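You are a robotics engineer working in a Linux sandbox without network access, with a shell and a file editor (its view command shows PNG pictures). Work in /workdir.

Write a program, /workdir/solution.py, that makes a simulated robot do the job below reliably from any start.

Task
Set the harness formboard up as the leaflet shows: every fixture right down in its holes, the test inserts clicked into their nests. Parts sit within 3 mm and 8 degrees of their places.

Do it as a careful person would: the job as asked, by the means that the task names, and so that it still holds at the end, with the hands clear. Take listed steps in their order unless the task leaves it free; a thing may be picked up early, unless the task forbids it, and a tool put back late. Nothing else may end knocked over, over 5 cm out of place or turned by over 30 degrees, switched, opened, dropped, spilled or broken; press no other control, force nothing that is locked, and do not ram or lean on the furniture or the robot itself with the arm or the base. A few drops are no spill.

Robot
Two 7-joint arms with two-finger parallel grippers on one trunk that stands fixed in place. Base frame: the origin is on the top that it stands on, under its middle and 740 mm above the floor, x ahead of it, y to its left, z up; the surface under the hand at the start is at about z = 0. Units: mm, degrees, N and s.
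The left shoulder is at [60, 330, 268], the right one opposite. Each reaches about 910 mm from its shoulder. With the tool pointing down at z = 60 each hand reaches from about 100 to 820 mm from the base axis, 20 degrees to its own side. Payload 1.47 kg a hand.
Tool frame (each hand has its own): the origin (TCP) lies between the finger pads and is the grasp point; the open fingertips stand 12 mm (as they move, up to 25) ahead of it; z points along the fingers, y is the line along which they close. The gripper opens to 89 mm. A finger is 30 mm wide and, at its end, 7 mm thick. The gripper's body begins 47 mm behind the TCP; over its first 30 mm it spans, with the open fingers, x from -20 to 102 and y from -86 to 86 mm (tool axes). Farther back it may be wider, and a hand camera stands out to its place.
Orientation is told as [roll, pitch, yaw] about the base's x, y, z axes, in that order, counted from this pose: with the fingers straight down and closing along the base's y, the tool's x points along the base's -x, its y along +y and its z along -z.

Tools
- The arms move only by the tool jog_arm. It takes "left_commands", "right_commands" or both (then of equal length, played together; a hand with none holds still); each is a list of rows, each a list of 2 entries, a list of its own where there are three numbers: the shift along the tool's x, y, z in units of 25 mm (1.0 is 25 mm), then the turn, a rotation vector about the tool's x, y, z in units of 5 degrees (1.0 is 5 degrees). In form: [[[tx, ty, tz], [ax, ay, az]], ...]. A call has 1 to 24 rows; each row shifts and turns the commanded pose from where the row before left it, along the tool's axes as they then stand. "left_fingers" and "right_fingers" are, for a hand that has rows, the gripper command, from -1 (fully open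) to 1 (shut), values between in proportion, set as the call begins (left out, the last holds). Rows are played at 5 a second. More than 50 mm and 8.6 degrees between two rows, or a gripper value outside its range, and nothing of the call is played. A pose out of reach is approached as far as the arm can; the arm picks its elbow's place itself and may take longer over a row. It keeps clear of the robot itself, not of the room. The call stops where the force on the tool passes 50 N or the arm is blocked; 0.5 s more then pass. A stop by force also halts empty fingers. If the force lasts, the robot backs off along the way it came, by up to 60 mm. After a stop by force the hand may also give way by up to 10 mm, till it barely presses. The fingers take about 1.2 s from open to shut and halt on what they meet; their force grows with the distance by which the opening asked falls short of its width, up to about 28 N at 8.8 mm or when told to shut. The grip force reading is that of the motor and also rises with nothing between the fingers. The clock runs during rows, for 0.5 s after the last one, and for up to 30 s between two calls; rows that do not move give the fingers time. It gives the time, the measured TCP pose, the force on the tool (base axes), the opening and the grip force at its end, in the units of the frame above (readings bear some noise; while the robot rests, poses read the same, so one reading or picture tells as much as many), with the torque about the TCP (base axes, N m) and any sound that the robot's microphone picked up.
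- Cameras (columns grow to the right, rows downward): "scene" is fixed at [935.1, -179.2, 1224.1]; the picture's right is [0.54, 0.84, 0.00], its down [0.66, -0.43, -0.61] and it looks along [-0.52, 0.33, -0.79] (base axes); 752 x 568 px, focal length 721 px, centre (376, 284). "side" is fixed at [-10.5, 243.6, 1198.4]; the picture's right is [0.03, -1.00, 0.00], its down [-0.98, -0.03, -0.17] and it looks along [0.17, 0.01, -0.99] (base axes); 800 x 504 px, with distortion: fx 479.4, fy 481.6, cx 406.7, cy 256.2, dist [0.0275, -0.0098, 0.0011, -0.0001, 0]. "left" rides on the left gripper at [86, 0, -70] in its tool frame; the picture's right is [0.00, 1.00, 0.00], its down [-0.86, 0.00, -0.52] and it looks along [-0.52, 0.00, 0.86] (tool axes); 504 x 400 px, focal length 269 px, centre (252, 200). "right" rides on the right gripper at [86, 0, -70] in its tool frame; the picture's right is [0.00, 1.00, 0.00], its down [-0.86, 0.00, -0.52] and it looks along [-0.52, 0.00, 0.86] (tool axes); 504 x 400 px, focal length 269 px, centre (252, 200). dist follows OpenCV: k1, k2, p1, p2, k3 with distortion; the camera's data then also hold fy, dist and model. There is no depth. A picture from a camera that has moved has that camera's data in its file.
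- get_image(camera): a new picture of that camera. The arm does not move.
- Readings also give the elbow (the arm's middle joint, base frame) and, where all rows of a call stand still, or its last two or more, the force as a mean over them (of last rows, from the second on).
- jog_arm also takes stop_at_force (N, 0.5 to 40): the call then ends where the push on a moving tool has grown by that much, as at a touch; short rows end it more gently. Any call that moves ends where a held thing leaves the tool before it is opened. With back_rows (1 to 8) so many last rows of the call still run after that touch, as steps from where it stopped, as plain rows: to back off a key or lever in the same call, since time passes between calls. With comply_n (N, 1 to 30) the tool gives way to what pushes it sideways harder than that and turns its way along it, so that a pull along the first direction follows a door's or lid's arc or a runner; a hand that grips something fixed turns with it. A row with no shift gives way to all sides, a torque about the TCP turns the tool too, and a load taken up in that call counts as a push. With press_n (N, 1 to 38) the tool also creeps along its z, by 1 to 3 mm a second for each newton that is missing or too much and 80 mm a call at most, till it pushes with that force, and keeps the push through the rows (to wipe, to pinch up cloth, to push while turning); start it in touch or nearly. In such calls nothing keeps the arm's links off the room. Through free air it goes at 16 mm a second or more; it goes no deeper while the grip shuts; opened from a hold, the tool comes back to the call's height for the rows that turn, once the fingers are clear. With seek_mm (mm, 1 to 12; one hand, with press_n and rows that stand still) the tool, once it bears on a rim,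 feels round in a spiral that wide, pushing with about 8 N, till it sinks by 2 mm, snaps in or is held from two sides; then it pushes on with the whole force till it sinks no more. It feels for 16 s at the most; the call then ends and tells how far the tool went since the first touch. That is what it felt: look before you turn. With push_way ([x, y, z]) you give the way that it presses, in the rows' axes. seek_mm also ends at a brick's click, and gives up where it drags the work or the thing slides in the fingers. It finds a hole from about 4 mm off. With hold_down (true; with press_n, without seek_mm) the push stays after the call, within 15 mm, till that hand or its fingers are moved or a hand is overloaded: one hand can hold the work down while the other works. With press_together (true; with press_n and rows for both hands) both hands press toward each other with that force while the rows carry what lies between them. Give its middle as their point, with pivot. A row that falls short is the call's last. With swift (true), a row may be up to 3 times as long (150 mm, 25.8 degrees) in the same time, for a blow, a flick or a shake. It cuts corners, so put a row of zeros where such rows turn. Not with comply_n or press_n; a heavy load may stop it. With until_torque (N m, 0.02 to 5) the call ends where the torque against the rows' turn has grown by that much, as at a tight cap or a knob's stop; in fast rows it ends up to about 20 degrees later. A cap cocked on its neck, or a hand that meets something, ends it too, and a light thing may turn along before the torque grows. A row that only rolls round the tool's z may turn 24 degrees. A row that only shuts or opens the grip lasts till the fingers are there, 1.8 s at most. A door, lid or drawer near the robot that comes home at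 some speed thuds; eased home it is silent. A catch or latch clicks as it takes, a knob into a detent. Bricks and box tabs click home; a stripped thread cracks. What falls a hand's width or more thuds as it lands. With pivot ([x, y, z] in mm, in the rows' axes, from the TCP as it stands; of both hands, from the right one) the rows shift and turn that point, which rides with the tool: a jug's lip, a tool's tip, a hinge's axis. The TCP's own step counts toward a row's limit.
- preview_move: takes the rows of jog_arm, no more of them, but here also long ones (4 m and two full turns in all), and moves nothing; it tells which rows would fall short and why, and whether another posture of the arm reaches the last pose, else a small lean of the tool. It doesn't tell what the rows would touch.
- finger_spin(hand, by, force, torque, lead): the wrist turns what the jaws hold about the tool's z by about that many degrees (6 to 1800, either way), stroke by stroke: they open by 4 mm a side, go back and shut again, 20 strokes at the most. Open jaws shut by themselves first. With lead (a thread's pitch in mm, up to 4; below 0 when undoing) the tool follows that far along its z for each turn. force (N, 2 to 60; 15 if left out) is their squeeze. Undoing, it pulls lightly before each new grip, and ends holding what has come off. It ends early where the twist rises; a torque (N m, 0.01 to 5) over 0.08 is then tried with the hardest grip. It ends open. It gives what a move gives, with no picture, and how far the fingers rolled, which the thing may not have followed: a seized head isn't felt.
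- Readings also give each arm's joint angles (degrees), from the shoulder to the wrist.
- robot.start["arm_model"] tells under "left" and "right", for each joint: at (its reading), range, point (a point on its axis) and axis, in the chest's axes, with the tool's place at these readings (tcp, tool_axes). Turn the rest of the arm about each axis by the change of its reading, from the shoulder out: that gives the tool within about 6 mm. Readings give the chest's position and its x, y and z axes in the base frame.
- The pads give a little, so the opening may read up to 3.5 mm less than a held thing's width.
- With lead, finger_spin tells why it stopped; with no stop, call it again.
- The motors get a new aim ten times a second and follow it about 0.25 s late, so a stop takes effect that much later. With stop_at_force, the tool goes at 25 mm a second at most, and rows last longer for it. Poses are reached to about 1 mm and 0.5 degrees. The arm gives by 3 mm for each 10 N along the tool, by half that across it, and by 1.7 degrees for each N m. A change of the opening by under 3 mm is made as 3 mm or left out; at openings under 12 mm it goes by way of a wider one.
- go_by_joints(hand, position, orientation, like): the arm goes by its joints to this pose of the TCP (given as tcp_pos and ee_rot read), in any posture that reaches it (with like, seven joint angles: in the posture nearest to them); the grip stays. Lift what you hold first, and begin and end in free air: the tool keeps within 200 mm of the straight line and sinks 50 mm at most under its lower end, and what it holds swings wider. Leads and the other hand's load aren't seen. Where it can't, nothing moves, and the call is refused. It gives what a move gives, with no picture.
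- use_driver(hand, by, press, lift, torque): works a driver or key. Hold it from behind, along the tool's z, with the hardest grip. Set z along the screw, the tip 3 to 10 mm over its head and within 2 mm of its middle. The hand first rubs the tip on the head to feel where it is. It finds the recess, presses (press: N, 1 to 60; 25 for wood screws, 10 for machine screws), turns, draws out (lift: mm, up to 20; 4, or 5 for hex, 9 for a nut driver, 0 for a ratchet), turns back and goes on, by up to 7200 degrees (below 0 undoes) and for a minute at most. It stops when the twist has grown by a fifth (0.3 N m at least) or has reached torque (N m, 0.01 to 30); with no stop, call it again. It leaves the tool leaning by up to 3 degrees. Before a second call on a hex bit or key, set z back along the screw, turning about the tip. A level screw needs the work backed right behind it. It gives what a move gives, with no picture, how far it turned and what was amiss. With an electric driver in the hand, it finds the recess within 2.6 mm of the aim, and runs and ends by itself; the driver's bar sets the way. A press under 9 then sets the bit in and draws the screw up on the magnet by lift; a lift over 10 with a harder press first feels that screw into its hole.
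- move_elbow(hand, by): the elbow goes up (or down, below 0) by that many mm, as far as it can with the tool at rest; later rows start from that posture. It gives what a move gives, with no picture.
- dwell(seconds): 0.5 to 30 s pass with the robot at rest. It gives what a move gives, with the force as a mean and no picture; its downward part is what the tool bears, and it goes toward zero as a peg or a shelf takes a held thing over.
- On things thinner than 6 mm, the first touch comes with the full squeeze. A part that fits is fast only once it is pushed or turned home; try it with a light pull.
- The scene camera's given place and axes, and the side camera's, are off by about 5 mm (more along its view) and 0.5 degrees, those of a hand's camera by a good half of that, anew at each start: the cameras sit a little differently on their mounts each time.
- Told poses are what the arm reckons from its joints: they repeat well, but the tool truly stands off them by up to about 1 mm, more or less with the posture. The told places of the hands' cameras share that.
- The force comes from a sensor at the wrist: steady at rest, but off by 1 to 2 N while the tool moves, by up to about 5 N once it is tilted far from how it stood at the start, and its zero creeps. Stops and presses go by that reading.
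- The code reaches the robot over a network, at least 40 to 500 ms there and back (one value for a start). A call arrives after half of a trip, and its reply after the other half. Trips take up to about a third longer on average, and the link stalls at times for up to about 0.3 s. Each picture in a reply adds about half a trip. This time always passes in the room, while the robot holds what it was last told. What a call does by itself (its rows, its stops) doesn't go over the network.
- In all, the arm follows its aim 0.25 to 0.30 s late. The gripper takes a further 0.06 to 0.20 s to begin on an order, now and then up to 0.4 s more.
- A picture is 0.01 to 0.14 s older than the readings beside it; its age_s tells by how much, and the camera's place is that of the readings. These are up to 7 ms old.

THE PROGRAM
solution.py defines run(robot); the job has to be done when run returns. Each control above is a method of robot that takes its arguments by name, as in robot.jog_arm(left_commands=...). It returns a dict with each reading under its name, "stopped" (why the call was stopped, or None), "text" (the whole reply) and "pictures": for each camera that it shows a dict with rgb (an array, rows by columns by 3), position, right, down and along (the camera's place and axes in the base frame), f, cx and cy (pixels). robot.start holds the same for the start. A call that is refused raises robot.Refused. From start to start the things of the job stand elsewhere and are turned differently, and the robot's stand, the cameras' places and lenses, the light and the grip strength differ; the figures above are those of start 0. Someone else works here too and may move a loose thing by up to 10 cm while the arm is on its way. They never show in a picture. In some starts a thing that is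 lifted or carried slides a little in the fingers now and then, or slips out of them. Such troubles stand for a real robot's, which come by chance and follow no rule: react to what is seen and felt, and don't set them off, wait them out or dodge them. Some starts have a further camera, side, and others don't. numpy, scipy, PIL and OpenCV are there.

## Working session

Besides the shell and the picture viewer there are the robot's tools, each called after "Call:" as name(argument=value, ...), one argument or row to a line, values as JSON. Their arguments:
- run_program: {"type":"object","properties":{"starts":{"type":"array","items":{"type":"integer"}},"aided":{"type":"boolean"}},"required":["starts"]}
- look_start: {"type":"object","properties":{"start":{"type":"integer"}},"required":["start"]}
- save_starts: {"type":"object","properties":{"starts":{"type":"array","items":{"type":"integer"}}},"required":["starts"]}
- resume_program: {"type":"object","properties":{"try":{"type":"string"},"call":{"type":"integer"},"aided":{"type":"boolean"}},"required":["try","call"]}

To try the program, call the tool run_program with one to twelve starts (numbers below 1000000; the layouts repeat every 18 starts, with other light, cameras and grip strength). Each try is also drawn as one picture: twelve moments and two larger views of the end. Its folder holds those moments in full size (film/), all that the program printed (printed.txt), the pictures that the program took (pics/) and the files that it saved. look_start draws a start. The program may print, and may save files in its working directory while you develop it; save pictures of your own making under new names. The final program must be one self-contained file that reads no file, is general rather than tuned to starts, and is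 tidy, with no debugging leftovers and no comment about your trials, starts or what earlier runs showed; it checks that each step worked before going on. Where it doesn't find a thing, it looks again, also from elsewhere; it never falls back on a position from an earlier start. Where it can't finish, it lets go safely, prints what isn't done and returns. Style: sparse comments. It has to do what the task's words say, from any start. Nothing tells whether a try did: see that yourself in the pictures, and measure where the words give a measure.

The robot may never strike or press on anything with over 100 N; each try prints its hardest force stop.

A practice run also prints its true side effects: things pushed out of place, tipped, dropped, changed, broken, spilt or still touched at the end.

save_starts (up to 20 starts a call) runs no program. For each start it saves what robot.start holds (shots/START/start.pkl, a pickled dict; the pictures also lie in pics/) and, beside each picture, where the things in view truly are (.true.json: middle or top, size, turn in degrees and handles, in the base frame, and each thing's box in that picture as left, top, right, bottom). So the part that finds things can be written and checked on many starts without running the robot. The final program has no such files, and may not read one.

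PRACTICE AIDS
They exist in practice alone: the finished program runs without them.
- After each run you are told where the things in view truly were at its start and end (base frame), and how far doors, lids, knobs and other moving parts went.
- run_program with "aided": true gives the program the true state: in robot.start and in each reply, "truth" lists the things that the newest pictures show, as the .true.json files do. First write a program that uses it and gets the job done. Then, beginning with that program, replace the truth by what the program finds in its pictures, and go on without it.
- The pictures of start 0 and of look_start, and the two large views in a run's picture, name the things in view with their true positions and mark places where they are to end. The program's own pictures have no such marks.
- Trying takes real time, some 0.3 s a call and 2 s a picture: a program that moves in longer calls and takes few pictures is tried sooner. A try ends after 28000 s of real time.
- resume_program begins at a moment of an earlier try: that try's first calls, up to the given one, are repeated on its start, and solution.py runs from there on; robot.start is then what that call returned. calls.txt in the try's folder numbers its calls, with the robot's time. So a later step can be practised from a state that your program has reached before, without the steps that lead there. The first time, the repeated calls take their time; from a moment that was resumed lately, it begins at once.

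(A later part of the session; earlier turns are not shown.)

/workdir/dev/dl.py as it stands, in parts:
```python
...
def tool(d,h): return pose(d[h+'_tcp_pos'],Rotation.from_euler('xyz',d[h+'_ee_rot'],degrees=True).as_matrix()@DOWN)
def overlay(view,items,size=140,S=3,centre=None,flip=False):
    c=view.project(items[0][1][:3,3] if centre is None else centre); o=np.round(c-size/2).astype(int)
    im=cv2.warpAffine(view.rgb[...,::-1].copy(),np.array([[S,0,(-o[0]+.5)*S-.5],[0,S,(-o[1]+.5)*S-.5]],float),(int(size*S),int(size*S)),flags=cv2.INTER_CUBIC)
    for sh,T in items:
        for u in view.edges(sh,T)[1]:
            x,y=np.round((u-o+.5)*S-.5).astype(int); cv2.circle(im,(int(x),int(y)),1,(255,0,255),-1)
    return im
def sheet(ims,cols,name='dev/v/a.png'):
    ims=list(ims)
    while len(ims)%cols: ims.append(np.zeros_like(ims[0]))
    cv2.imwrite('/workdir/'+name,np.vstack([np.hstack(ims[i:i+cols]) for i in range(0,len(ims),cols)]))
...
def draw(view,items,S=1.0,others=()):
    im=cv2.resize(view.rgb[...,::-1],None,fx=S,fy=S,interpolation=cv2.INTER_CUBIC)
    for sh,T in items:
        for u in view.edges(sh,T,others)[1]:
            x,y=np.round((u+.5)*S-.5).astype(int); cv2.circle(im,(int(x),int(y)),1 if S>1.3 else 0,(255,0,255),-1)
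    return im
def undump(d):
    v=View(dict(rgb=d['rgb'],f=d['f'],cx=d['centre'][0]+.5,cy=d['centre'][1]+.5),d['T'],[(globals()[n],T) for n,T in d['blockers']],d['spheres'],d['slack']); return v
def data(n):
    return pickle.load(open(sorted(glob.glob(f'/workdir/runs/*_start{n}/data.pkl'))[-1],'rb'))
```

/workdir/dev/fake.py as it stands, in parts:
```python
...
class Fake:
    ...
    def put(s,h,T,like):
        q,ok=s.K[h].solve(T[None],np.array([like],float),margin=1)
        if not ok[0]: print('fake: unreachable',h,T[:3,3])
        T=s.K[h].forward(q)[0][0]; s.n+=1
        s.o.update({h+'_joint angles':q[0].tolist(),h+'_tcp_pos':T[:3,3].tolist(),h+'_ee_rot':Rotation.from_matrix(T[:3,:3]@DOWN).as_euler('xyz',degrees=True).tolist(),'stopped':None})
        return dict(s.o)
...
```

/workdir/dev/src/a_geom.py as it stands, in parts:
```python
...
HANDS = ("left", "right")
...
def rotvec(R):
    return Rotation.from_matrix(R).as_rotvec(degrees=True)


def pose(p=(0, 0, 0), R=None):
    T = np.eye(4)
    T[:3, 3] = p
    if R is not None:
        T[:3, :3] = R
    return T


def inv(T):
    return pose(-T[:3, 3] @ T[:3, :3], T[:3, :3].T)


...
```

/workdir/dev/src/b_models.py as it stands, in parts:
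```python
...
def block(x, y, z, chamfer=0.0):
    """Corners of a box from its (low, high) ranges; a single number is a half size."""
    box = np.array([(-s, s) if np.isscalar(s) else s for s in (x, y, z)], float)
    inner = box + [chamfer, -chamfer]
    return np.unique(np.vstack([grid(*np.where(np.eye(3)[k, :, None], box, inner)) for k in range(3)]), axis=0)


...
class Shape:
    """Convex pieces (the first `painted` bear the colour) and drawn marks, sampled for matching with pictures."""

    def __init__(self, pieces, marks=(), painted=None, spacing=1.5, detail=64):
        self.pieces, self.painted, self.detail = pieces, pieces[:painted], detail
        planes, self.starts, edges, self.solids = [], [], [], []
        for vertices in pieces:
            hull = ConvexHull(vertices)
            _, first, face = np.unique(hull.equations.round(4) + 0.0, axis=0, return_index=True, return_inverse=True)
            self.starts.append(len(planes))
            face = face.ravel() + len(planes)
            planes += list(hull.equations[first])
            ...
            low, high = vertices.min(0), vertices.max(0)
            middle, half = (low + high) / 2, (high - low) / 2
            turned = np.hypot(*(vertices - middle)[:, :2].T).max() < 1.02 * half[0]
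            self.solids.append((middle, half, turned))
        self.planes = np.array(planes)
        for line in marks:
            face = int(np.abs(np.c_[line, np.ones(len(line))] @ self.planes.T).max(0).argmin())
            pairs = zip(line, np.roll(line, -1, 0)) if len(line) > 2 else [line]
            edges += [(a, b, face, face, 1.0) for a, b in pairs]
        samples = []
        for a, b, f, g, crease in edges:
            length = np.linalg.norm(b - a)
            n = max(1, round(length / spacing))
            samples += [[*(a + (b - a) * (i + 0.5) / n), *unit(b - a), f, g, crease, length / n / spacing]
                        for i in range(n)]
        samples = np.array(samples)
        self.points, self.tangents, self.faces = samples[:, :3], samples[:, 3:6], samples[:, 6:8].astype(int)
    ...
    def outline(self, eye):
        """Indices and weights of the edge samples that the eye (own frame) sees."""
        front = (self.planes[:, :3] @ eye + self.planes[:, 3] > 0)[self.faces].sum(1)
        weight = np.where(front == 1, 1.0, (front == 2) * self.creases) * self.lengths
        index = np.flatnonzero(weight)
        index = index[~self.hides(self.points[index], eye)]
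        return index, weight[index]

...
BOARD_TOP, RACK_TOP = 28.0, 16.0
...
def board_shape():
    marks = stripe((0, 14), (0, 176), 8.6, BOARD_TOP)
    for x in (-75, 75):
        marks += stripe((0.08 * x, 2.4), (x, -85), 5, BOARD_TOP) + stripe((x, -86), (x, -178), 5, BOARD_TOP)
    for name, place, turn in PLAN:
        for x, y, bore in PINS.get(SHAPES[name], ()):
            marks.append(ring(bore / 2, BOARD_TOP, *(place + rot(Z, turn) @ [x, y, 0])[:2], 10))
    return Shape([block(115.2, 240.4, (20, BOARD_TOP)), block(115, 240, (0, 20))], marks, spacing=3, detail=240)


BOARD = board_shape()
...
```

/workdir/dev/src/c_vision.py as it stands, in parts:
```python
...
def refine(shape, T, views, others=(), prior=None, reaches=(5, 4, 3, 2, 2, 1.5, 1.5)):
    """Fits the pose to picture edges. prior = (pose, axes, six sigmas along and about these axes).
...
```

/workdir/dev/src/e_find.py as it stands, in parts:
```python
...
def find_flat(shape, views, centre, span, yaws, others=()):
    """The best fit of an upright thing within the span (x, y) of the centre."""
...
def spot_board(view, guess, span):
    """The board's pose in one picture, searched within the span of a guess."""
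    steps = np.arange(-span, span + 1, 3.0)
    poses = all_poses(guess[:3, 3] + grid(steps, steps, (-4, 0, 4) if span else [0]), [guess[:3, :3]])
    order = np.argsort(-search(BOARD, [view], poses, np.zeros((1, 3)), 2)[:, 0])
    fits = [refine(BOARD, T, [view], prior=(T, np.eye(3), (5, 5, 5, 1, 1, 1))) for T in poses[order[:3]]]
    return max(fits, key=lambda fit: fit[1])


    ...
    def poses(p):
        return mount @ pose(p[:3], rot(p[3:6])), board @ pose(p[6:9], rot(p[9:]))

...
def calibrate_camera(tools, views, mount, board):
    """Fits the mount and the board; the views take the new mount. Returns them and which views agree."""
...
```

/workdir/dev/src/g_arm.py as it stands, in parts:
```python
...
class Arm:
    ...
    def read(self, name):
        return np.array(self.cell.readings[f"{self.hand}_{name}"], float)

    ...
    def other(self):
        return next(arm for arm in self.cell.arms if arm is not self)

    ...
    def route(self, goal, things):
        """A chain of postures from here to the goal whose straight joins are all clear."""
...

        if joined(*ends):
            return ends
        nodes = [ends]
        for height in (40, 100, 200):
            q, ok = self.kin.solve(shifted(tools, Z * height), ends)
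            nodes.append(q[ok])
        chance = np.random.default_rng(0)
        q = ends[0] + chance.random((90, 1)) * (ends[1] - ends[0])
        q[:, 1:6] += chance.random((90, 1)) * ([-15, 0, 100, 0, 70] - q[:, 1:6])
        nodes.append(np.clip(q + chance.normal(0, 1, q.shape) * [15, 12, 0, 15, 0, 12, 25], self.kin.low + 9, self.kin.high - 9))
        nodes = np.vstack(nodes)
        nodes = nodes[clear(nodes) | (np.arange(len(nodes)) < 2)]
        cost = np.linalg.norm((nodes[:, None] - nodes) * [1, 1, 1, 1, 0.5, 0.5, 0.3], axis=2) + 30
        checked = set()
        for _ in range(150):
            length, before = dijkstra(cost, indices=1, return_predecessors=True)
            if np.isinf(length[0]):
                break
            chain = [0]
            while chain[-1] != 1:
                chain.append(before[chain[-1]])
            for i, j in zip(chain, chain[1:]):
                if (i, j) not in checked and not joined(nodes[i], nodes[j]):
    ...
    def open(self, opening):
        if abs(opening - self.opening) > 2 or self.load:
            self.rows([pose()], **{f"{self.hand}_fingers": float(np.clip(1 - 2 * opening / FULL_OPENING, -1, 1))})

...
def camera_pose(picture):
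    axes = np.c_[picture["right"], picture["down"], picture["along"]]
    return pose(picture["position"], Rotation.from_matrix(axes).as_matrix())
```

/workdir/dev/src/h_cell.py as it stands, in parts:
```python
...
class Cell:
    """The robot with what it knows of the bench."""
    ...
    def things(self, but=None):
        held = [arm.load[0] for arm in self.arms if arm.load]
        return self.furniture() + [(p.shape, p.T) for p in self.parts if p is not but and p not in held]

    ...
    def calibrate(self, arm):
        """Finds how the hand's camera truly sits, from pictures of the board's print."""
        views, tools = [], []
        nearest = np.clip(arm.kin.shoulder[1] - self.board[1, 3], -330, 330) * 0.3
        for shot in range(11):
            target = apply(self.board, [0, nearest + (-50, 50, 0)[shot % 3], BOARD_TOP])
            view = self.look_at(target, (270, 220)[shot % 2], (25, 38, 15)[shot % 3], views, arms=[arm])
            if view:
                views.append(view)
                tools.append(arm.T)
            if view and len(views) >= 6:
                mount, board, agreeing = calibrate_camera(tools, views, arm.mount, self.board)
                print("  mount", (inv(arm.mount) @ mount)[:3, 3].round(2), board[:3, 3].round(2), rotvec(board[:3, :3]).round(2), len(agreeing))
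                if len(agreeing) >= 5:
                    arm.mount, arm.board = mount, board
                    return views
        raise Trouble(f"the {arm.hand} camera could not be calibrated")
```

Call:
run_program(
  starts=[0,2,4,5,7,9,10,16],
  aided=true,
)

```text
start 0: the program ran to its end; ended at 343 s after 192 calls; force stops 0; side effects: none; picture: runs/014_start0/film.png
truly, at the start (base frame, mm): orange routing fork middle [17.0, 569.0, 32.0], turned 115.0 degrees; orange routing fork middle [513.0, 686.0, 32.0], turned 14.0 degrees; blue routing fork middle [345.0, 742.0, 32.0], turned 178.0 degrees; blue routing fork middle [522.0, 528.0, 32.0], turned 164.0 degrees; blue routing fork middle [112.0, 655.0, 32.0], turned -179.0 degrees; blue routing fork middle [231.0, 788.0, 32.0], turned -168.0 degrees; corner post middle [367.0, 510.0, 29.0], turned 129.0 degrees; corner sleeve middle [431.0, -59.0, 13.0], turned 53.0 degrees; corner post middle [132.0, 768.0, 29.0], turned 127.0 degrees; corner sleeve middle [252.0, -152.0, 29.0], turned -58.0 degrees; red connector nest middle [300.0, -75.0, 20.0], turned -90.0 degrees; green connector nest middle [132.0, -127.0, 15.0], turned 86.0 degrees; yellow connector nest middle [245.0, -75.0, 20.0], turned -90.0 degrees; test insert middle [345.0, -227.0, 11.0], turned 78.0 degrees; test insert middle [143.0, -229.0, 11.0], turned -178.0 degrees; test insert middle [213.0, -249.0, 11.0], turned -123.0 degrees
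truly, at the end (base frame, mm): orange routing fork middle [17.0, 569.0, 32.0], turned 115.0 degrees; orange routing fork middle [513.0, 686.0, 32.0], turned 14.0 degrees; blue routing fork middle [345.0, 742.0, 32.0], turned 178.0 degrees; blue routing fork middle [522.0, 528.0, 32.0], turned 164.0 degrees; blue routing fork middle [112.0, 655.0, 32.0], turned -179.0 degrees; blue routing fork middle [231.0, 788.0, 32.0], turned -168.0 degrees; corner post middle [367.0, 510.0, 29.0], turned 129.0 degrees; corner sleeve middle [431.0, -59.0, 13.0], turned 53.0 degrees; corner post middle [132.0, 768.0, 29.0], turned 127.0 degrees; corner sleeve middle [252.0, -152.0, 29.0], turned -58.0 degrees; red connector nest middle [300.0, -75.0, 20.0], turned -90.0 degrees; green connector nest middle [132.0, -127.0, 15.0], turned 86.0 degrees; yellow connector nest middle [245.0, -75.0, 20.0], turned -90.0 degrees; test insert middle [345.0, -227.0, 11.0], turned 78.0 degrees; test insert middle [143.0, -229.0, 11.0], turned -178.0 degrees; test insert middle [213.0, -249.0, 11.0], turned -123.0 degrees
furniture [276.34 247.63   0.01] 0.6388515993811613 [574.49 197.65  -0.  ] 0.6657392197789478
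  mount [-0.   -0.75  1.65] [274.91 250.33   0.01] [-0.04 -0.02 -0.04] 6
  mount [-6.1  -5.86 -0.26] [275.31 250.3    0.07] [-0.02 -0.03  0.09] 6
16 parts; real 271.6233129501343

start 2: the program ran to its end; ended at 389 s after 204 calls; force stops 0; side effects: none; picture: runs/014_start2/film.png
truly, at the start (base frame, mm): orange routing fork middle [190.0, 359.0, 32.0], turned 83.0 degrees; orange routing fork middle [406.0, 566.0, 32.0], turned -65.0 degrees; blue routing fork middle [569.0, 438.0, 32.0], turned 26.0 degrees; blue routing fork middle [459.0, 424.0, 32.0], turned -45.0 degrees; blue routing fork middle [397.0, 620.0, 32.0], turned 82.0 degrees; blue routing fork middle [151.0, 459.0, 32.0], turned 174.0 degrees; corner post middle [268.0, 356.0, 21.0], turned -67.0 degrees; corner sleeve middle [350.0, -402.0, 13.0], turned -95.0 degrees; corner post middle [418.0, 368.0, 29.0], turned -76.0 degrees; corner sleeve middle [472.0, -183.0, 13.0], turned 87.0 degrees; red connector nest middle [350.0, -225.0, 20.0], turned -90.0 degrees; green connector nest middle [187.0, -284.0, 15.0], turned -107.0 degrees; yellow connector nest middle [295.0, -225.0, 20.0], turned -90.0 degrees; test insert middle [408.0, -390.0, 11.0], turned -84.0 degrees; test insert middle [258.0, -392.0, 11.0], turned 9.0 degrees; test insert middle [333.0, -300.0, 27.0], turned -83.0 degrees
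truly, at the end (base frame, mm): orange routing fork middle [190.0, 359.0, 32.0], turned 83.0 degrees; orange routing fork middle [406.0, 566.0, 32.0], turned -65.0 degrees; blue routing fork middle [569.0, 438.0, 32.0], turned 26.0 degrees; blue routing fork middle [459.0, 424.0, 32.0], turned -45.0 degrees; blue routing fork middle [397.0, 620.0, 32.0], turned 82.0 degrees; blue routing fork middle [151.0, 459.0, 32.0], turned 174.0 degrees; corner post middle [268.0, 356.0, 21.0], turned -67.0 degrees; corner sleeve middle [350.0, -402.0, 13.0], turned -95.0 degrees; corner post middle [418.0, 368.0, 29.0], turned -76.0 degrees; corner sleeve middle [472.0, -183.0, 13.0], turned 87.0 degrees; red connector nest middle [350.0, -225.0, 20.0], turned -90.0 degrees; green connector nest middle [187.0, -284.0, 15.0], turned -107.0 degrees; yellow connector nest middle [295.0, -225.0, 20.0], turned -90.0 degrees; test insert middle [408.0, -390.0, 11.0], turned -84.0 degrees; test insert middle [258.0, -392.0, 11.0], turned 9.0 degrees; test insert middle [333.0, -300.0, 27.0], turned -83.0 degrees
furniture [323.06 102.85  -0.01] 0.7480699862063054 [642.69  77.49  -0.01] 0.8401833312626669
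  mount [ 4.12 -3.07  1.45] [325.33 100.56   0.38] [-0.01 -0.02 -0.25] 6
  mount [-0.43  0.87 -5.95] [325.05 100.03   0.42] [0.   0.01 0.57] 5
16 parts; real 304.6669216156006

start 4: the program ran to its end; ended at 300 s after 201 calls; force stops 0; side effects: none; picture: runs/014_start4/film.png
truly, at the start (base frame, mm): orange routing fork middle [113.0, 165.0, 8.0], turned 179.0 degrees; orange routing fork middle [452.0, 198.0, 32.0], turned -174.0 degrees; blue routing fork middle [121.0, -166.0, 32.0], turned -100.0 degrees; blue routing fork middle [66.0, 224.0, 32.0], turned -141.0 degrees; blue routing fork middle [305.0, 253.0, 32.0], turned -77.0 degrees; blue routing fork middle [32.0, -127.0, 32.0], turned -159.0 degrees; corner post middle [514.0, 169.0, 29.0], turned 172.0 degrees; corner sleeve middle [378.0, -675.0, 29.0], turned 88.0 degrees; corner post middle [366.0, 17.0, 29.0], turned -100.0 degrees; corner sleeve middle [97.0, -646.0, 13.0], turned 56.0 degrees; red connector nest middle [300.0, -575.0, 20.0], turned -90.0 degrees; green connector nest middle [57.0, -480.0, 16.0], turned 91.0 degrees; yellow connector nest middle [245.0, -575.0, 20.0], turned -90.0 degrees; test insert middle [266.0, -691.0, 27.0], turned -71.0 degrees; test insert middle [126.0, -692.0, 11.0], turned -5.0 degrees; test insert middle [258.0, -632.0, 27.0], turned -81.0 degrees
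truly, at the end (base frame, mm): orange routing fork middle [113.0, 165.0, 8.0], turned 179.0 degrees; orange routing fork middle [452.0, 198.0, 32.0], turned -174.0 degrees; blue routing fork middle [121.0, -166.0, 32.0], turned -100.0 degrees; blue routing fork middle [66.0, 224.0, 32.0], turned -141.0 degrees; blue routing fork middle [305.0, 253.0, 32.0], turned -77.0 degrees; blue routing fork middle [32.0, -127.0, 32.0], turned -159.0 degrees; corner post middle [514.0, 169.0, 29.0], turned 172.0 degrees; corner sleeve middle [378.0, -675.0, 29.0], turned 88.0 degrees; corner post middle [366.0, 17.0, 29.0], turned -100.0 degrees; corner sleeve middle [97.0, -646.0, 13.0], turned 56.0 degrees; red connector nest middle [300.0, -575.0, 20.0], turned -90.0 degrees; green connector nest middle [57.0, -480.0, 16.0], turned 91.0 degrees; yellow connector nest middle [245.0, -575.0, 20.0], turned -90.0 degrees; test insert middle [266.0, -691.0, 27.0], turned -71.0 degrees; test insert middle [126.0, -692.0, 11.0], turned -5.0 degrees; test insert middle [258.0, -632.0, 27.0], turned -81.0 degrees
furniture [ 273.67 -242.4     0.01] 0.7824273854794624 [ 559.15 -350.02    0.01] 0.7811216424139534
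  mount [-0.31  1.53  4.18] [ 274.77 -249.54    0.31] [-0.01  0.01  0.19] 6
  mount [-2.35 -2.27  0.66] [ 275.75 -249.32    0.69] [ 0.03 -0.01  0.17] 5
another viewpoint: no clear way for the arm
another viewpoint: no clear way for the arm
16 parts; real 250.8787920475006

start 5: the program ran to its end; ended at 321 s after 208 calls; force stops 0; side effects: none; picture: runs/014_start5/film.png
truly, at the start (base frame, mm): orange routing fork middle [442.0, -101.0, 32.0], turned 72.0 degrees; orange routing fork middle [22.0, -180.0, 32.0], turned 94.0 degrees; blue routing fork middle [264.0, 282.0, 32.0], turned -27.0 degrees; blue routing fork middle [49.0, -77.0, 32.0], turned -9.0 degrees; blue routing fork middle [56.0, 213.0, 32.0], turned 78.0 degrees; corner post middle [403.0, 195.0, 29.0], turned 166.0 degrees; corner sleeve middle [193.0, -732.0, 13.0], turned -1.0 degrees; corner post middle [60.0, 108.0, 29.0], turned -168.0 degrees; corner sleeve middle [376.0, -743.0, 13.0], turned -111.0 degrees; red connector nest middle [300.0, -575.0, 20.0], turned -90.0 degrees; green connector nest middle [190.0, -575.0, 20.0], turned -90.0 degrees; yellow connector nest middle [245.0, -575.0, 20.0], turned -90.0 degrees; test insert middle [267.0, -727.0, 11.0], turned -144.0 degrees; test insert middle [107.0, -589.0, 11.0], turned 93.0 degrees; test insert middle [236.0, -640.0, 27.0], turned -138.0 degrees; leaflet middle [580.0, -292.0, 133.0], turned -91.0 degrees
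truly, at the end (base frame, mm): orange routing fork middle [442.0, -101.0, 32.0], turned 72.0 degrees; orange routing fork middle [22.0, -180.0, 32.0], turned 94.0 degrees; blue routing fork middle [264.0, 282.0, 32.0], turned -27.0 degrees; blue routing fork middle [203.0, 254.0, 32.0], turned 21.0 degrees; blue routing fork middle [49.0, -77.0, 32.0], turned -9.0 degrees; blue routing fork middle [56.0, 213.0, 32.0], turned 78.0 degrees; corner post middle [403.0, 195.0, 29.0], turned 166.0 degrees; corner sleeve middle [193.0, -732.0, 13.0], turned -1.0 degrees; corner post middle [60.0, 108.0, 29.0], turned -168.0 degrees; corner sleeve middle [376.0, -743.0, 13.0], turned -111.0 degrees; red connector nest middle [300.0, -575.0, 20.0], turned -90.0 degrees; green connector nest middle [190.0, -575.0, 20.0], turned -90.0 degrees; yellow connector nest middle [245.0, -575.0, 20.0], turned -90.0 degrees; test insert middle [267.0, -727.0, 11.0], turned -144.0 degrees; test insert middle [107.0, -589.0, 11.0], turned 93.0 degrees; test insert middle [236.0, -640.0, 27.0], turned -138.0 degrees
furniture [ 269.47 -246.66   -0.01] 0.7936449663458311 [ 578.87 -292.75   -0.01] 0.7567278637895599
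  mount [1.04 1.58 5.57] [ 274.62 -249.63    0.34] [-0.02  0.01  0.18] 6
  mount [ 0.94 -1.95 -2.45] [ 275.57 -249.85    0.58] [-0.03 -0.    0.3 ] 6
another viewpoint: no clear way for the arm
another viewpoint: no clear way for the arm
another viewpoint: no clear way for the arm
another viewpoint: no clear way for the arm
another viewpoint: no clear way for the arm
another viewpoint: no clear way for the arm
16 parts; real 279.18381786346436

start 7: the program ran to its end; ended at 319 s after 210 calls; force stops 0; side effects: none; picture: runs/014_start7/film.png
truly, at the start (base frame, mm): orange routing fork middle [432.0, 296.0, 8.0], turned -38.0 degrees; orange routing fork middle [27.0, 141.0, 32.0], turned -119.0 degrees; blue routing fork middle [76.0, -11.0, 32.0], turned 179.0 degrees; blue routing fork middle [100.0, -120.0, 32.0], turned 96.0 degrees; blue routing fork middle [275.0, 466.0, 32.0], turned 60.0 degrees; blue routing fork middle [532.0, 247.0, 32.0], turned -19.0 degrees; corner post middle [46.0, 218.0, 29.0], turned -70.0 degrees; corner sleeve middle [291.0, -446.0, 29.0], turned 27.0 degrees; corner post middle [106.0, 413.0, 29.0], turned -12.0 degrees; corner sleeve middle [149.0, -548.0, 13.0], turned 107.0 degrees; red connector nest middle [300.0, -375.0, 20.0], turned -90.0 degrees; green connector nest middle [190.0, -375.0, 20.0], turned -90.0 degrees; yellow connector nest middle [245.0, -375.0, 20.0], turned -90.0 degrees; test insert middle [397.0, -530.0, 11.0], turned -127.0 degrees; test insert middle [198.0, -445.0, 27.0], turned 47.0 degrees; test insert middle [263.0, -531.0, 11.0], turned 50.0 degrees
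truly, at the end (base frame, mm): orange routing fork middle [432.0, 296.0, 8.0], turned -38.0 degrees; orange routing fork middle [27.0, 141.0, 32.0], turned -119.0 degrees; blue routing fork middle [76.0, -11.0, 32.0], turned 179.0 degrees; blue routing fork middle [100.0, -120.0, 32.0], turned 96.0 degrees; blue routing fork middle [275.0, 466.0, 32.0], turned 60.0 degrees; blue routing fork middle [532.0, 247.0, 32.0], turned -19.0 degrees; corner post middle [46.0, 218.0, 29.0], turned -70.0 degrees; corner sleeve middle [291.0, -446.0, 29.0], turned 27.0 degrees; corner post middle [106.0, 413.0, 29.0], turned -12.0 degrees; corner sleeve middle [149.0, -548.0, 13.0], turned 107.0 degrees; red connector nest middle [300.0, -375.0, 20.0], turned -90.0 degrees; green connector nest middle [190.0, -375.0, 20.0], turned -90.0 degrees; yellow connector nest middle [245.0, -375.0, 20.0], turned -90.0 degrees; test insert middle [397.0, -530.0, 11.0], turned -127.0 degrees; test insert middle [198.0, -445.0, 27.0], turned 47.0 degrees; test insert middle [263.0, -531.0, 11.0], turned 50.0 degrees
furniture [268.13 -58.88  -0.01] 0.8393918688112335 [ 599.1  -103.36   -0.  ] 0.816888978725291
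  mount [-0.38  0.6  -3.25] [274.9  -50.89  -0.46] [-0.14 -0.02 -0.04] 6
  mount [ 1.77 -1.01 -0.08] [274.43 -49.46   0.18] [0.   0.01 0.04] 6
16 parts; real 265.77549982070923

start 9: the program ran to its end; ended at 326 s after 206 calls; force stops 0; side effects: none; picture: runs/014_start9/film.png
truly, at the start (base frame, mm): orange routing fork middle [344.0, 330.0, 32.0], turned -148.0 degrees; orange routing fork middle [508.0, 163.0, 32.0], turned -100.0 degrees; blue routing fork middle [453.0, 149.0, 32.0], turned -160.0 degrees; blue routing fork middle [127.0, -110.0, 32.0], turned 143.0 degrees; blue routing fork middle [74.0, 140.0, 32.0], turned 65.0 degrees; blue routing fork middle [129.0, 76.0, 32.0], turned 14.0 degrees; corner post middle [616.0, 74.0, 29.0], turned 116.0 degrees; corner sleeve middle [188.0, -599.0, 13.0], turned -111.0 degrees; corner post middle [452.0, 90.0, 29.0], turned 32.0 degrees; corner sleeve middle [157.0, -468.0, 13.0], turned 98.0 degrees; red connector nest middle [462.0, -582.0, 15.0], turned 65.0 degrees; green connector nest middle [240.0, -525.0, 20.0], turned -90.0 degrees; yellow connector nest middle [295.0, -525.0, 20.0], turned -90.0 degrees; test insert middle [363.0, -688.0, 14.0], turned -30.0 degrees; test insert middle [239.0, -690.0, 11.0], turned 138.0 degrees; test insert middle [280.0, -602.0, 27.0], turned 32.0 degrees
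truly, at the end (base frame, mm): orange routing fork middle [344.0, 330.0, 32.0], turned -148.0 degrees; orange routing fork middle [508.0, 163.0, 32.0], turned -100.0 degrees; blue routing fork middle [453.0, 149.0, 32.0], turned -160.0 degrees; blue routing fork middle [127.0, -110.0, 32.0], turned 143.0 degrees; blue routing fork middle [74.0, 140.0, 32.0], turned 65.0 degrees; blue routing fork middle [129.0, 76.0, 32.0], turned 14.0 degrees; corner post middle [616.0, 74.0, 29.0], turned 116.0 degrees; corner sleeve middle [188.0, -599.0, 13.0], turned -111.0 degrees; corner post middle [452.0, 90.0, 29.0], turned 32.0 degrees; corner sleeve middle [157.0, -468.0, 13.0], turned 98.0 degrees; red connector nest middle [462.0, -582.0, 15.0], turned 65.0 degrees; green connector nest middle [240.0, -525.0, 20.0], turned -90.0 degrees; yellow connector nest middle [295.0, -525.0, 20.0], turned -90.0 degrees; test insert middle [363.0, -688.0, 14.0], turned -30.0 degrees; test insert middle [239.0, -690.0, 11.0], turned 138.0 degrees; test insert middle [280.0, -602.0, 27.0], turned 32.0 degrees
furniture [ 322.63 -198.39    0.  ] 0.9072128912000438 [ 572.35 -307.79   -0.  ] 0.8079401549259435
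  mount [-1.92 -1.04  6.71] [ 325.22 -199.89    0.25] [-0.05 -0.   -0.01] 6
  mount [-0.26 -0.97 -6.69] [ 324.31 -199.93    0.47] [-0.02 -0.   -0.22] 6
16 parts; real 267.1141254901886

start 10: the program ran to its end; ended at 425 s after 219 calls; force stops 0; side effects: none; picture: runs/014_start10/film.png
truly, at the start (base frame, mm): orange routing fork middle [434.0, 160.0, 8.0], turned -29.0 degrees; orange routing fork middle [181.0, 10.0, 32.0], turned -2.0 degrees; blue routing fork middle [267.0, 4.0, 21.0], turned 95.0 degrees; blue routing fork middle [3.0, 145.0, 32.0], turned 75.0 degrees; blue routing fork middle [379.0, 266.0, 32.0], turned -157.0 degrees; blue routing fork middle [450.0, 10.0, 32.0], turned -14.0 degrees; corner post middle [343.0, 6.0, 21.0], turned -78.0 degrees; corner sleeve middle [266.0, -645.0, 29.0], turned 92.0 degrees; corner post middle [5.0, -95.0, 29.0], turned -34.0 degrees; corner sleeve middle [394.0, -512.0, 13.0], turned -116.0 degrees; red connector nest middle [300.0, -575.0, 20.0], turned -90.0 degrees; green connector nest middle [190.0, -575.0, 20.0], turned -90.0 degrees; yellow connector nest middle [245.0, -575.0, 20.0], turned -90.0 degrees; test insert middle [425.0, -699.0, 14.0], turned -14.0 degrees; test insert middle [194.0, -730.0, 11.0], turned -59.0 degrees; test insert middle [278.0, -728.0, 11.0], turned 151.0 degrees
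truly, at the end (base frame, mm): orange routing fork middle [434.0, 160.0, 8.0], turned -29.0 degrees; orange routing fork middle [181.0, 10.0, 32.0], turned -2.0 degrees; blue routing fork middle [267.0, 4.0, 21.0], turned 95.0 degrees; blue routing fork middle [3.0, 145.0, 32.0], turned 75.0 degrees; blue routing fork middle [379.0, 266.0, 32.0], turned -157.0 degrees; blue routing fork middle [450.0, 10.0, 32.0], turned -14.0 degrees; corner post middle [343.0, 6.0, 21.0], turned -78.0 degrees; corner sleeve middle [266.0, -645.0, 29.0], turned 92.0 degrees; corner post middle [5.0, -95.0, 29.0], turned -34.0 degrees; corner sleeve middle [394.0, -512.0, 13.0], turned -116.0 degrees; red connector nest middle [300.0, -575.0, 20.0], turned -90.0 degrees; green connector nest middle [190.0, -575.0, 20.0], turned -90.0 degrees; yellow connector nest middle [245.0, -575.0, 20.0], turned -90.0 degrees; test insert middle [425.0, -699.0, 14.0], turned -14.0 degrees; test insert middle [194.0, -730.0, 11.0], turned -59.0 degrees; test insert middle [278.0, -728.0, 11.0], turned 151.0 degrees
furniture [ 266.11 -243.84   -0.01] 0.7303467645637094 [ 599.45 -271.97    0.  ] 0.7881684613261664
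  mount [-1.4  -1.79  5.14] [ 274.84 -249.66    0.32] [-0.03  0.    0.25] 6
  mount [-1.48 -1.52 -2.09] [ 275.34 -249.46    0.81] [ 0.02 -0.01  0.19] 6
another viewpoint: no clear way for the arm
another viewpoint: no clear way for the arm
another viewpoint: no clear way for the arm
another viewpoint: no clear way for the arm
another viewpoint: no clear way for the arm
another viewpoint: no clear way for the arm
another viewpoint: no clear way for the arm
another viewpoint: no clear way for the arm
another viewpoint: no clear way for the arm
another viewpoint: no clear way for the arm
16 parts; real 359.0491855144501

start 16: the program ran to its end; ended at 331 s after 216 calls; force stops 0; side effects: none; picture: runs/014_start16/film.png
truly, at the start (base frame, mm): orange routing fork middle [287.0, 356.0, 32.0], turned 72.0 degrees; orange routing fork middle [269.0, 611.0, 32.0], turned -25.0 degrees; blue routing fork middle [474.0, 325.0, 8.0], turned 150.0 degrees; blue routing fork middle [156.0, 195.0, 32.0], turned 3.0 degrees; blue routing fork middle [104.0, 436.0, 32.0], turned 162.0 degrees; blue routing fork middle [450.0, 469.0, 32.0], turned -5.0 degrees; corner post middle [511.0, 438.0, 29.0], turned 158.0 degrees; corner sleeve middle [349.0, -160.0, 13.0], turned 103.0 degrees; corner post middle [361.0, 625.0, 29.0], turned -135.0 degrees; corner sleeve middle [502.0, -310.0, 13.0], turned -64.0 degrees; red connector nest middle [350.0, -225.0, 20.0], turned -90.0 degrees; green connector nest middle [240.0, -225.0, 20.0], turned -90.0 degrees; yellow connector nest middle [295.0, -225.0, 20.0], turned -90.0 degrees; test insert middle [385.0, -310.0, 27.0], turned -48.0 degrees; test insert middle [258.0, -399.0, 11.0], turned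 -65.0 degrees; test insert middle [308.0, -305.0, 27.0], turned 98.0 degrees
truly, at the end (base frame, mm): orange routing fork middle [287.0, 356.0, 32.0], turned 72.0 degrees; orange routing fork middle [269.0, 611.0, 32.0], turned -25.0 degrees; blue routing fork middle [474.0, 325.0, 8.0], turned 150.0 degrees; blue routing fork middle [156.0, 195.0, 32.0], turned 3.0 degrees; blue routing fork middle [104.0, 436.0, 32.0], turned 162.0 degrees; blue routing fork middle [450.0, 469.0, 32.0], turned -5.0 degrees; corner post middle [511.0, 438.0, 29.0], turned 158.0 degrees; corner sleeve middle [349.0, -160.0, 13.0], turned 103.0 degrees; corner post middle [361.0, 625.0, 29.0], turned -135.0 degrees; corner sleeve middle [502.0, -310.0, 13.0], turned -64.0 degrees; red connector nest middle [350.0, -225.0, 20.0], turned -90.0 degrees; green connector nest middle [240.0, -225.0, 20.0], turned -90.0 degrees; yellow connector nest middle [295.0, -225.0, 20.0], turned -90.0 degrees; test insert middle [385.0, -310.0, 27.0], turned -48.0 degrees; test insert middle [258.0, -399.0, 11.0], turned -65.0 degrees; test insert middle [308.0, -305.0, 27.0], turned 98.0 degrees
furniture [324.24  95.99   0.01] 0.8457640570289839 [557.21  37.69   0.01] 0.8009927399057806
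  mount [-0.03  2.57  5.22] [325.88 100.37   0.28] [-0.01 -0.01 -0.14] 6
  mount [-3.5   2.29  1.46] [325.67  98.73   0.47] [ 0.04 -0.01  0.4 ] 1
  mount [-1.86  2.18  6.58] [325.1  100.7    0.67] [ 0.02 -0.01  0.16] 6
16 parts; real 288.7691946029663
```

```bash
cd /workdir && cat > /tmp/t3.py <<'E'
exec(open('/workdir/dev/dl.py').read())
n=16; d=data(n); st=pickle.load(open(f'/workdir/shots/{n}/start.pkl','rb'))
vs=[undump(v) for v in d['calib']][6:]
told_=inv(tool(st,'left'))@camera_pose(st['pictures']['left'])
tools=[v.T@inv(d['mounts'][0]) for v in vs]
B=pose([324.24,95.99,0.01]); ims=[]
for v,T in zip(vs,tools):
    good,f0=refine(BOARD,d['boards'][0],[v]); g=good
    Ttrue=T@told_@inv(v.T)@good
    v.T=T@told_; v.slack=.01
    F,f=spot_board(v,B,12); print(F[:3,3],round(f,2),'should',Ttrue[:3,3],round(f0,2))
    ims.append(draw(v,[(BOARD,F)]))
sheet(ims,4)
for n in (4,5,10):
    for h,q,g,o in data(n)['noway'][::3]: print(n,h,q,g,o)
E
python /tmp/t3.py
```

```text
[329.61 101.55   5.72] 0.89 should [329.62 101.55   5.72] 0.91
[324.53  96.39  -2.62] 0.69 should [325.03 106.9    4.44] 0.92
[320.61  98.41   6.16] 0.91 should [320.61  98.41   6.16] 0.92
[324.51  94.85   4.7 ] 0.89 should [324.51  94.84   4.69] 0.89
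[324.67  98.1   -1.23] 0.74 should [329.96 103.84   2.21] 0.71
[326.14  99.08  -2.97] 0.67 should [320.29 101.21   5.9 ] 0.9
[328.75  96.67   4.36] 0.91 should [328.75  96.69   4.35] 0.91
4 right [ 74.6 -45.7   2.2 166.9  11.5  64.2  55.5] [120.74 -53.38   0.06 171.17 -10.54  65.33 -69.53] [-132.5   -4.9   -6.9  104.9   -0.9   69.9   27. ]
5 right [ 91.8 -44.4   2.3 165.1   5.1  68.8  16.1] [130.25 -57.4    0.05 172.1   -7.96  71.96 -46.81] [-138.1   -4.9   -1.6  104.8   -0.3   70.2   26.9]
5 left [-138.1   -4.9   -1.6  104.8   -0.3   70.2   26.9] [ 94.    12.26   0.   116.55   3.01  46.74 -27.97] [-134.5   -5.    -5.1  105.    -0.5   70.1   16.5]
10 right [-28.8   6.6   2.9 125.   -2.6  58.3  -9.4] [123.12 -45.64   0.06 168.1  -11.67  58.63 -80.66] [-141.    -4.8    1.   104.8    0.1   70.2   26.7]
10 right [ 83.3 -52.5  -0.9 171.5  10.7  60.1  92.6] [123.03 -53.85   0.07 172.5  -11.28  59.74 -96.38] [-141.    -4.8    1.   104.8    0.1   70.2   26.7]
10 left [ 43.2   8.6   4.4 121.8 -14.   48.2 -93.2] [127.02 -45.4    0.04 167.47  -8.82  64.26 -48.67] [-134.5   -5.1   -5.3  105.1   -0.5   69.9   93.1]
10 left [ 97.3 -35.3   1.1 161.3   5.1  63.4  20.7] [145.54 -32.99   0.04 164.07 -20.36  67.14 -38.42] [-134.4   -5.1   -5.3  105.1   -0.5   69.9   93.1]
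```

View /workdir/dev/v/a.png

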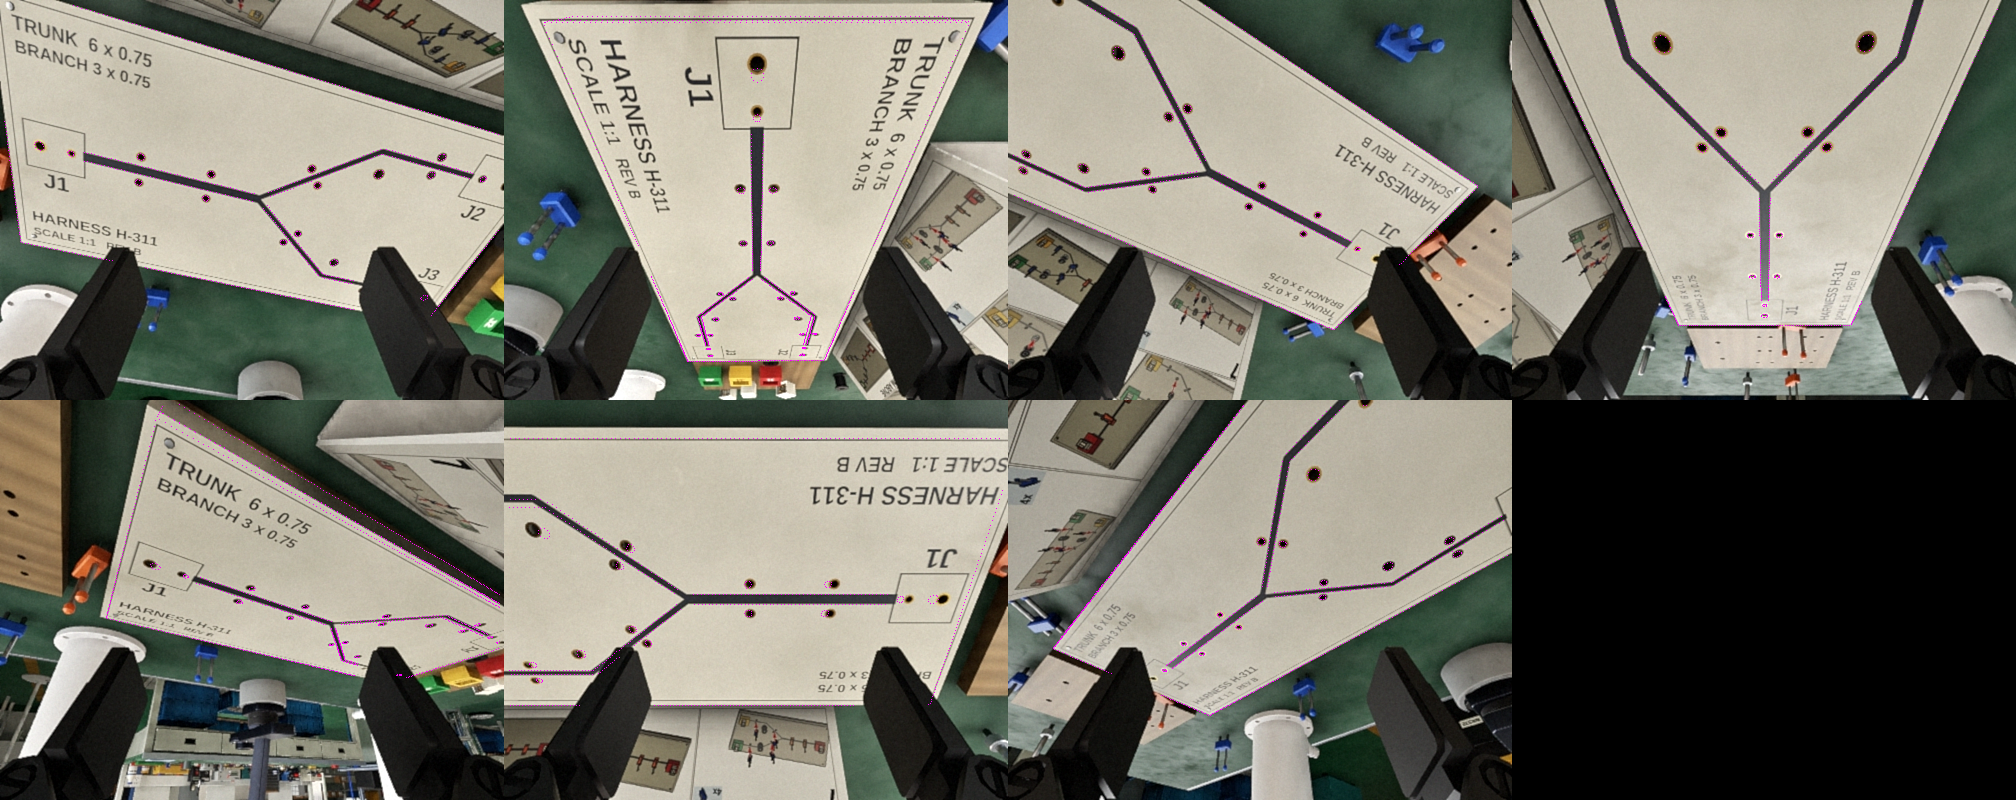

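```bash
cd /workdir && python - <<'E'
p='dev/src/b_models.py'; s=open(p).read()
s=s.replace("painted=None, spacing=1.5, detail=64):","painted=None, spacing=1.5, detail=64, bold=1.0):")
s=s.replace("edges += [(a, b, face, face, 1.0) for a, b in pairs]","edges += [(a, b, face, face, bold) for a, b in pairs]")
s=s.replace("weight = np.where(front == 1, 1.0, (front == 2) * self.creases)","weight = np.where(front == 1, 1.0, (front == 2) * self.creases)")
s=s.replace("    return Shape([block(115.2, 240.4, (20, BOARD_TOP)), block(115, 240, (0, 20))], marks, spacing=3, detail=240)",
"    slabs = [block(115.2, 240.4, (20, BOARD_TOP)), block(115, 240, (0, 20))]\n    return Shape(slabs, marks, spacing=3, detail=300, bold=3)")
open(p,'w').write(s)
p='dev/src/e_find.py'; s=open(p).read()
s=s.replace("(-4, 0, 4) if span else [0])","steps[np.abs(steps) < 7])")
s=s.replace("for T in poses[order[:3]]]","for T in poses[order[:4]]]")
open(p,'w').write(s)
p='dev/src/g_arm.py'; s=open(p).read()
s=s.replace("""        q = ends[0] + chance.random((90, 1)) * (ends[1] - ends[0])
        q[:, 1:6] += chance.random((90, 1)) * ([-15, 0, 100, 0, 70] - q[:, 1:6])
""","""        q = ends[0] + np.clip(chance.uniform(-0.2, 1.2, (160, 7)), 0, 1) * (ends[1] - ends[0])
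        raised = chance.uniform([-65, 0, 90, 0, 50], [0, 0, 145, 0, 90], (160, 5))
        q[:, 1:6] += chance.random((160, 1)) * (raised - q[:, 1:6])
""").replace("[15, 12, 0, 15, 0, 12, 25], self","[10, 5, 0, 5, 0, 8, 15], self").replace("for _ in range(150):","for _ in range(250):")
open(p,'w').write(s)
p='dev/src/h_cell.py'; s=open(p).read()
s=s.replace("""        nearest = np.clip(arm.kin.shoulder[1] - self.board[1, 3], -330, 330) * 0.3
""","""        nearest = np.clip(arm.kin.shoulder[1] - self.board[1, 3], -330, 330) * 0.1
""").replace("[0, nearest + (-50, 50, 0)[shot % 3], BOARD_TOP]","[0, nearest + (-120, 120, 0, 60, -60)[shot % 5], BOARD_TOP]")
open(p,'w').write(s)
E
cat > /tmp/t3.py <<'E'
exec(open('/workdir/dev/dl.py').read()); exec(open('/workdir/dev/fake.py').read())
for n in (16,1,2,4):
    d=data(n); st=pickle.load(open(f'/workdir/shots/{n}/start.pkl','rb'))
    vs=[undump(v) for v in d['over']]
    board, fit = find_flat(BOARD, vs, np.array([300, 0, 0]), (120, 440), range(-8, 9, 2))
    for k,h,sl in ((1,'right',slice(0,6)),(0,'left',slice(6,12))):
        vs=[undump(v) for v in d['calib']][sl]
        told_=inv(tool(st,h))@camera_pose(st['pictures'][h]); tools=[v.T@inv(d['mounts'][k]) for v in vs]
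        t=time.time(); m,b,g=calibrate_camera(tools,vs,told_,board); print(n,h,board[:3,3],round(fit,2),b[:3,3],rotvec(b[:3,:3]),len(g),round(time.time()-t,1))
for n in (4,5,10):
    d=data(n); f=Fake(n); c=Cell(f); c.board,c.leaflet,c.headroom=d['board'],d['leaflet'],105; c.racks=[c.board@pose([0,y,0]) for y in (-360,360)]
    for h,q,g,o in d['noway']:
        a=c.arms[HANDS.index(h)]; c.readings[h+'_joint angles']=q; c.readings[a.other.hand+'_joint angles']=o
        t=time.time()
        try: r=len(a.route(g,c.things()))
        except Trouble: r=None
        print(n,h,r,round(time.time()-t,1),end='; ')
E
python /tmp/t3.py
```

```text
16 right [324.62  96.37   0.  ] 0.87 [325.93 100.45   0.26] [ 0.   -0.01 -0.16] 6 3.9
16 left [324.62  96.37   0.  ] 0.87 [325.05 100.72   0.26] [0.03 0.01 0.12] 6 3.5
1 right [325.75 101.81  -0.  ] 0.82 [325.17  99.6    0.01] [-0.07 -0.   -0.28] 5 3.7
1 left [325.75 101.81  -0.  ] 0.82 [325.13 100.72   0.2 ] [-0.02 -0.01 -0.02] 6 3.7
2 right [326.37 102.54  -0.  ] 0.86 [325.37 100.62   0.37] [-0.01 -0.02 -0.26] 6 3.7
2 left [326.37 102.54  -0.  ] 0.86 [324.62  99.99   0.15] [-0.01  0.02  0.05] 6 3.5
4 right [ 274.92 -244.94    0.  ] 0.86 [ 274.76 -249.51    0.21] [0.   0.01 0.2 ] 6 3.6
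4 left [ 274.92 -244.94    0.  ] 0.86 [ 275.81 -249.34    0.52] [ 0.02 -0.01  0.27] 6 3.4
4 right 3 0.2; 4 right 3 0.1; 5 right 3 0.3; 5 right 4 0.2; 5 right None 0.7; 5 left 3 1.0; 5 left 3 0.1; 5 left 3 0.1; 10 right None 1.4; 10 right None 1.5; 10 right 4 1.4; 10 right 4 0.8; 10 right 4 0.7; 10 left None 1.0; 10 left None 1.0; 10 left 4 0.4; 10 left 3 0.3; 10 left 4 0.7; 
```

```bash
cd /workdir && cat > /tmp/t4.py <<'E'
exec(open('/workdir/dev/dl.py').read())
d=data(10); sheet([v['rgb'][...,::-1] for v in d['survey']],4)
E
python /tmp/t4.py
```

```text
(no output)
```

View /workdir/dev/v/a.png

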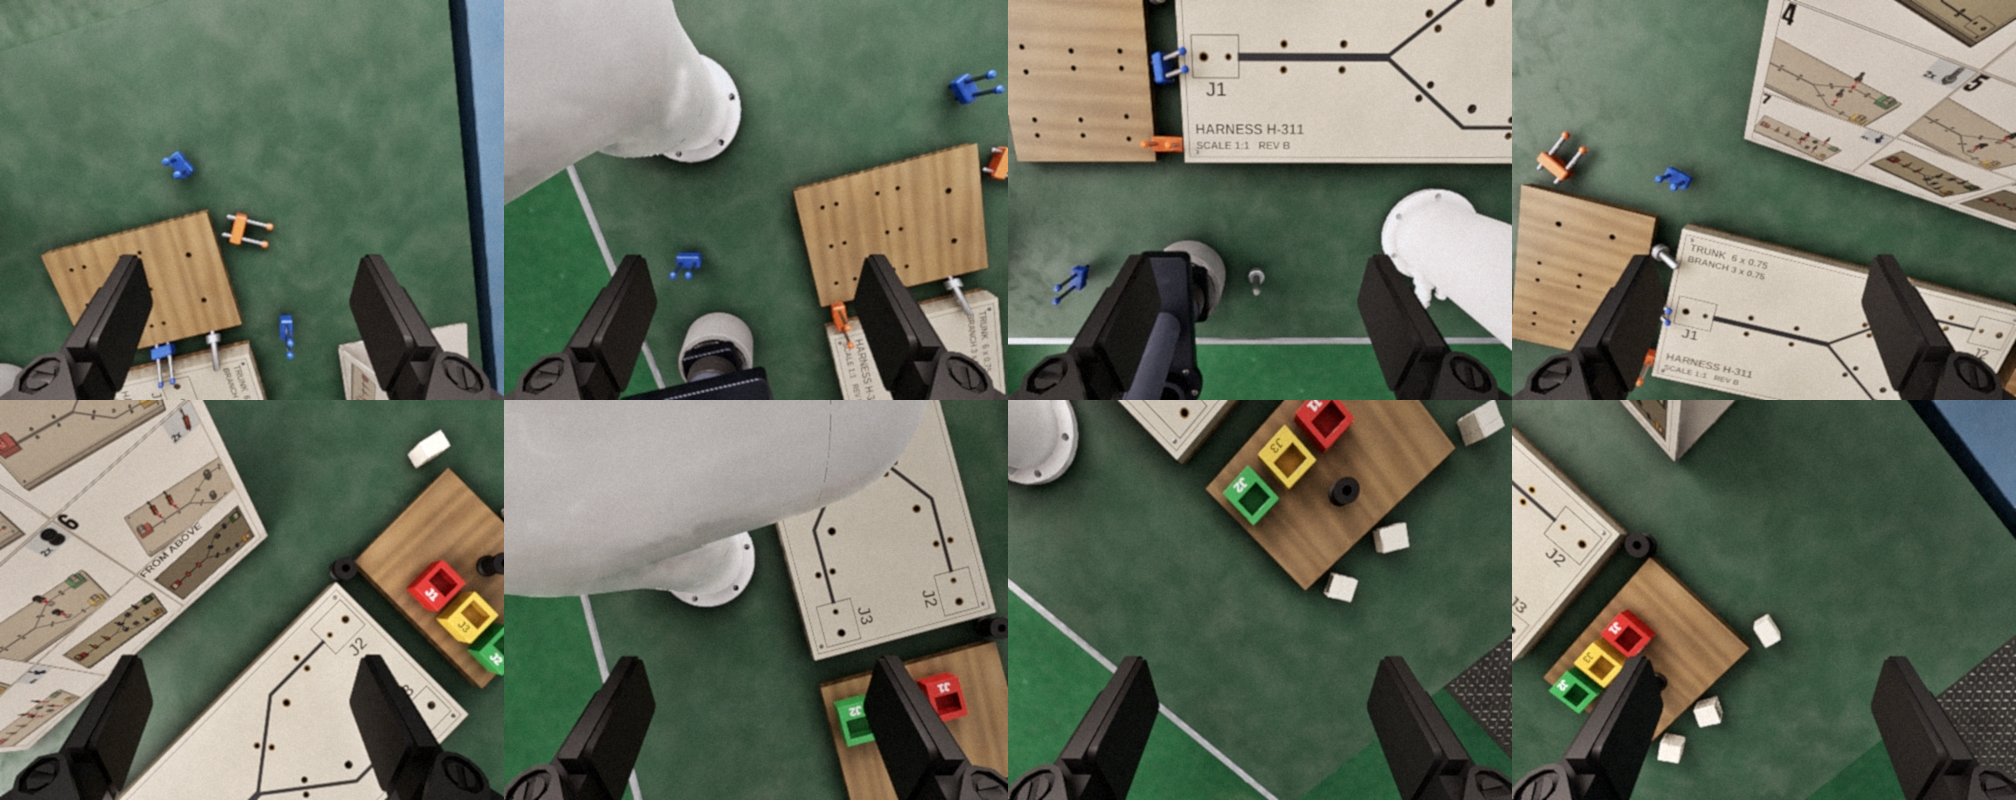

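```bash
cd /workdir && cat > /tmp/t4.py <<'E'
exec(open('/workdir/dev/dl.py').read())
ims=[]
for n in (0,1,2,4,5,7,9,10,13,16):
    d=data(n)
    for key in ('post','sleeve','insert'):
        for t,vs in d['close']:
            if key in t['name']:
                for v in vs[:2]: ims.append(overlay(undump(v),[],size=90,S=1.5,centre=np.array(t['centre'])))
sheet(ims,14)
E
python /tmp/t4.py
```

```text
(no output)
```

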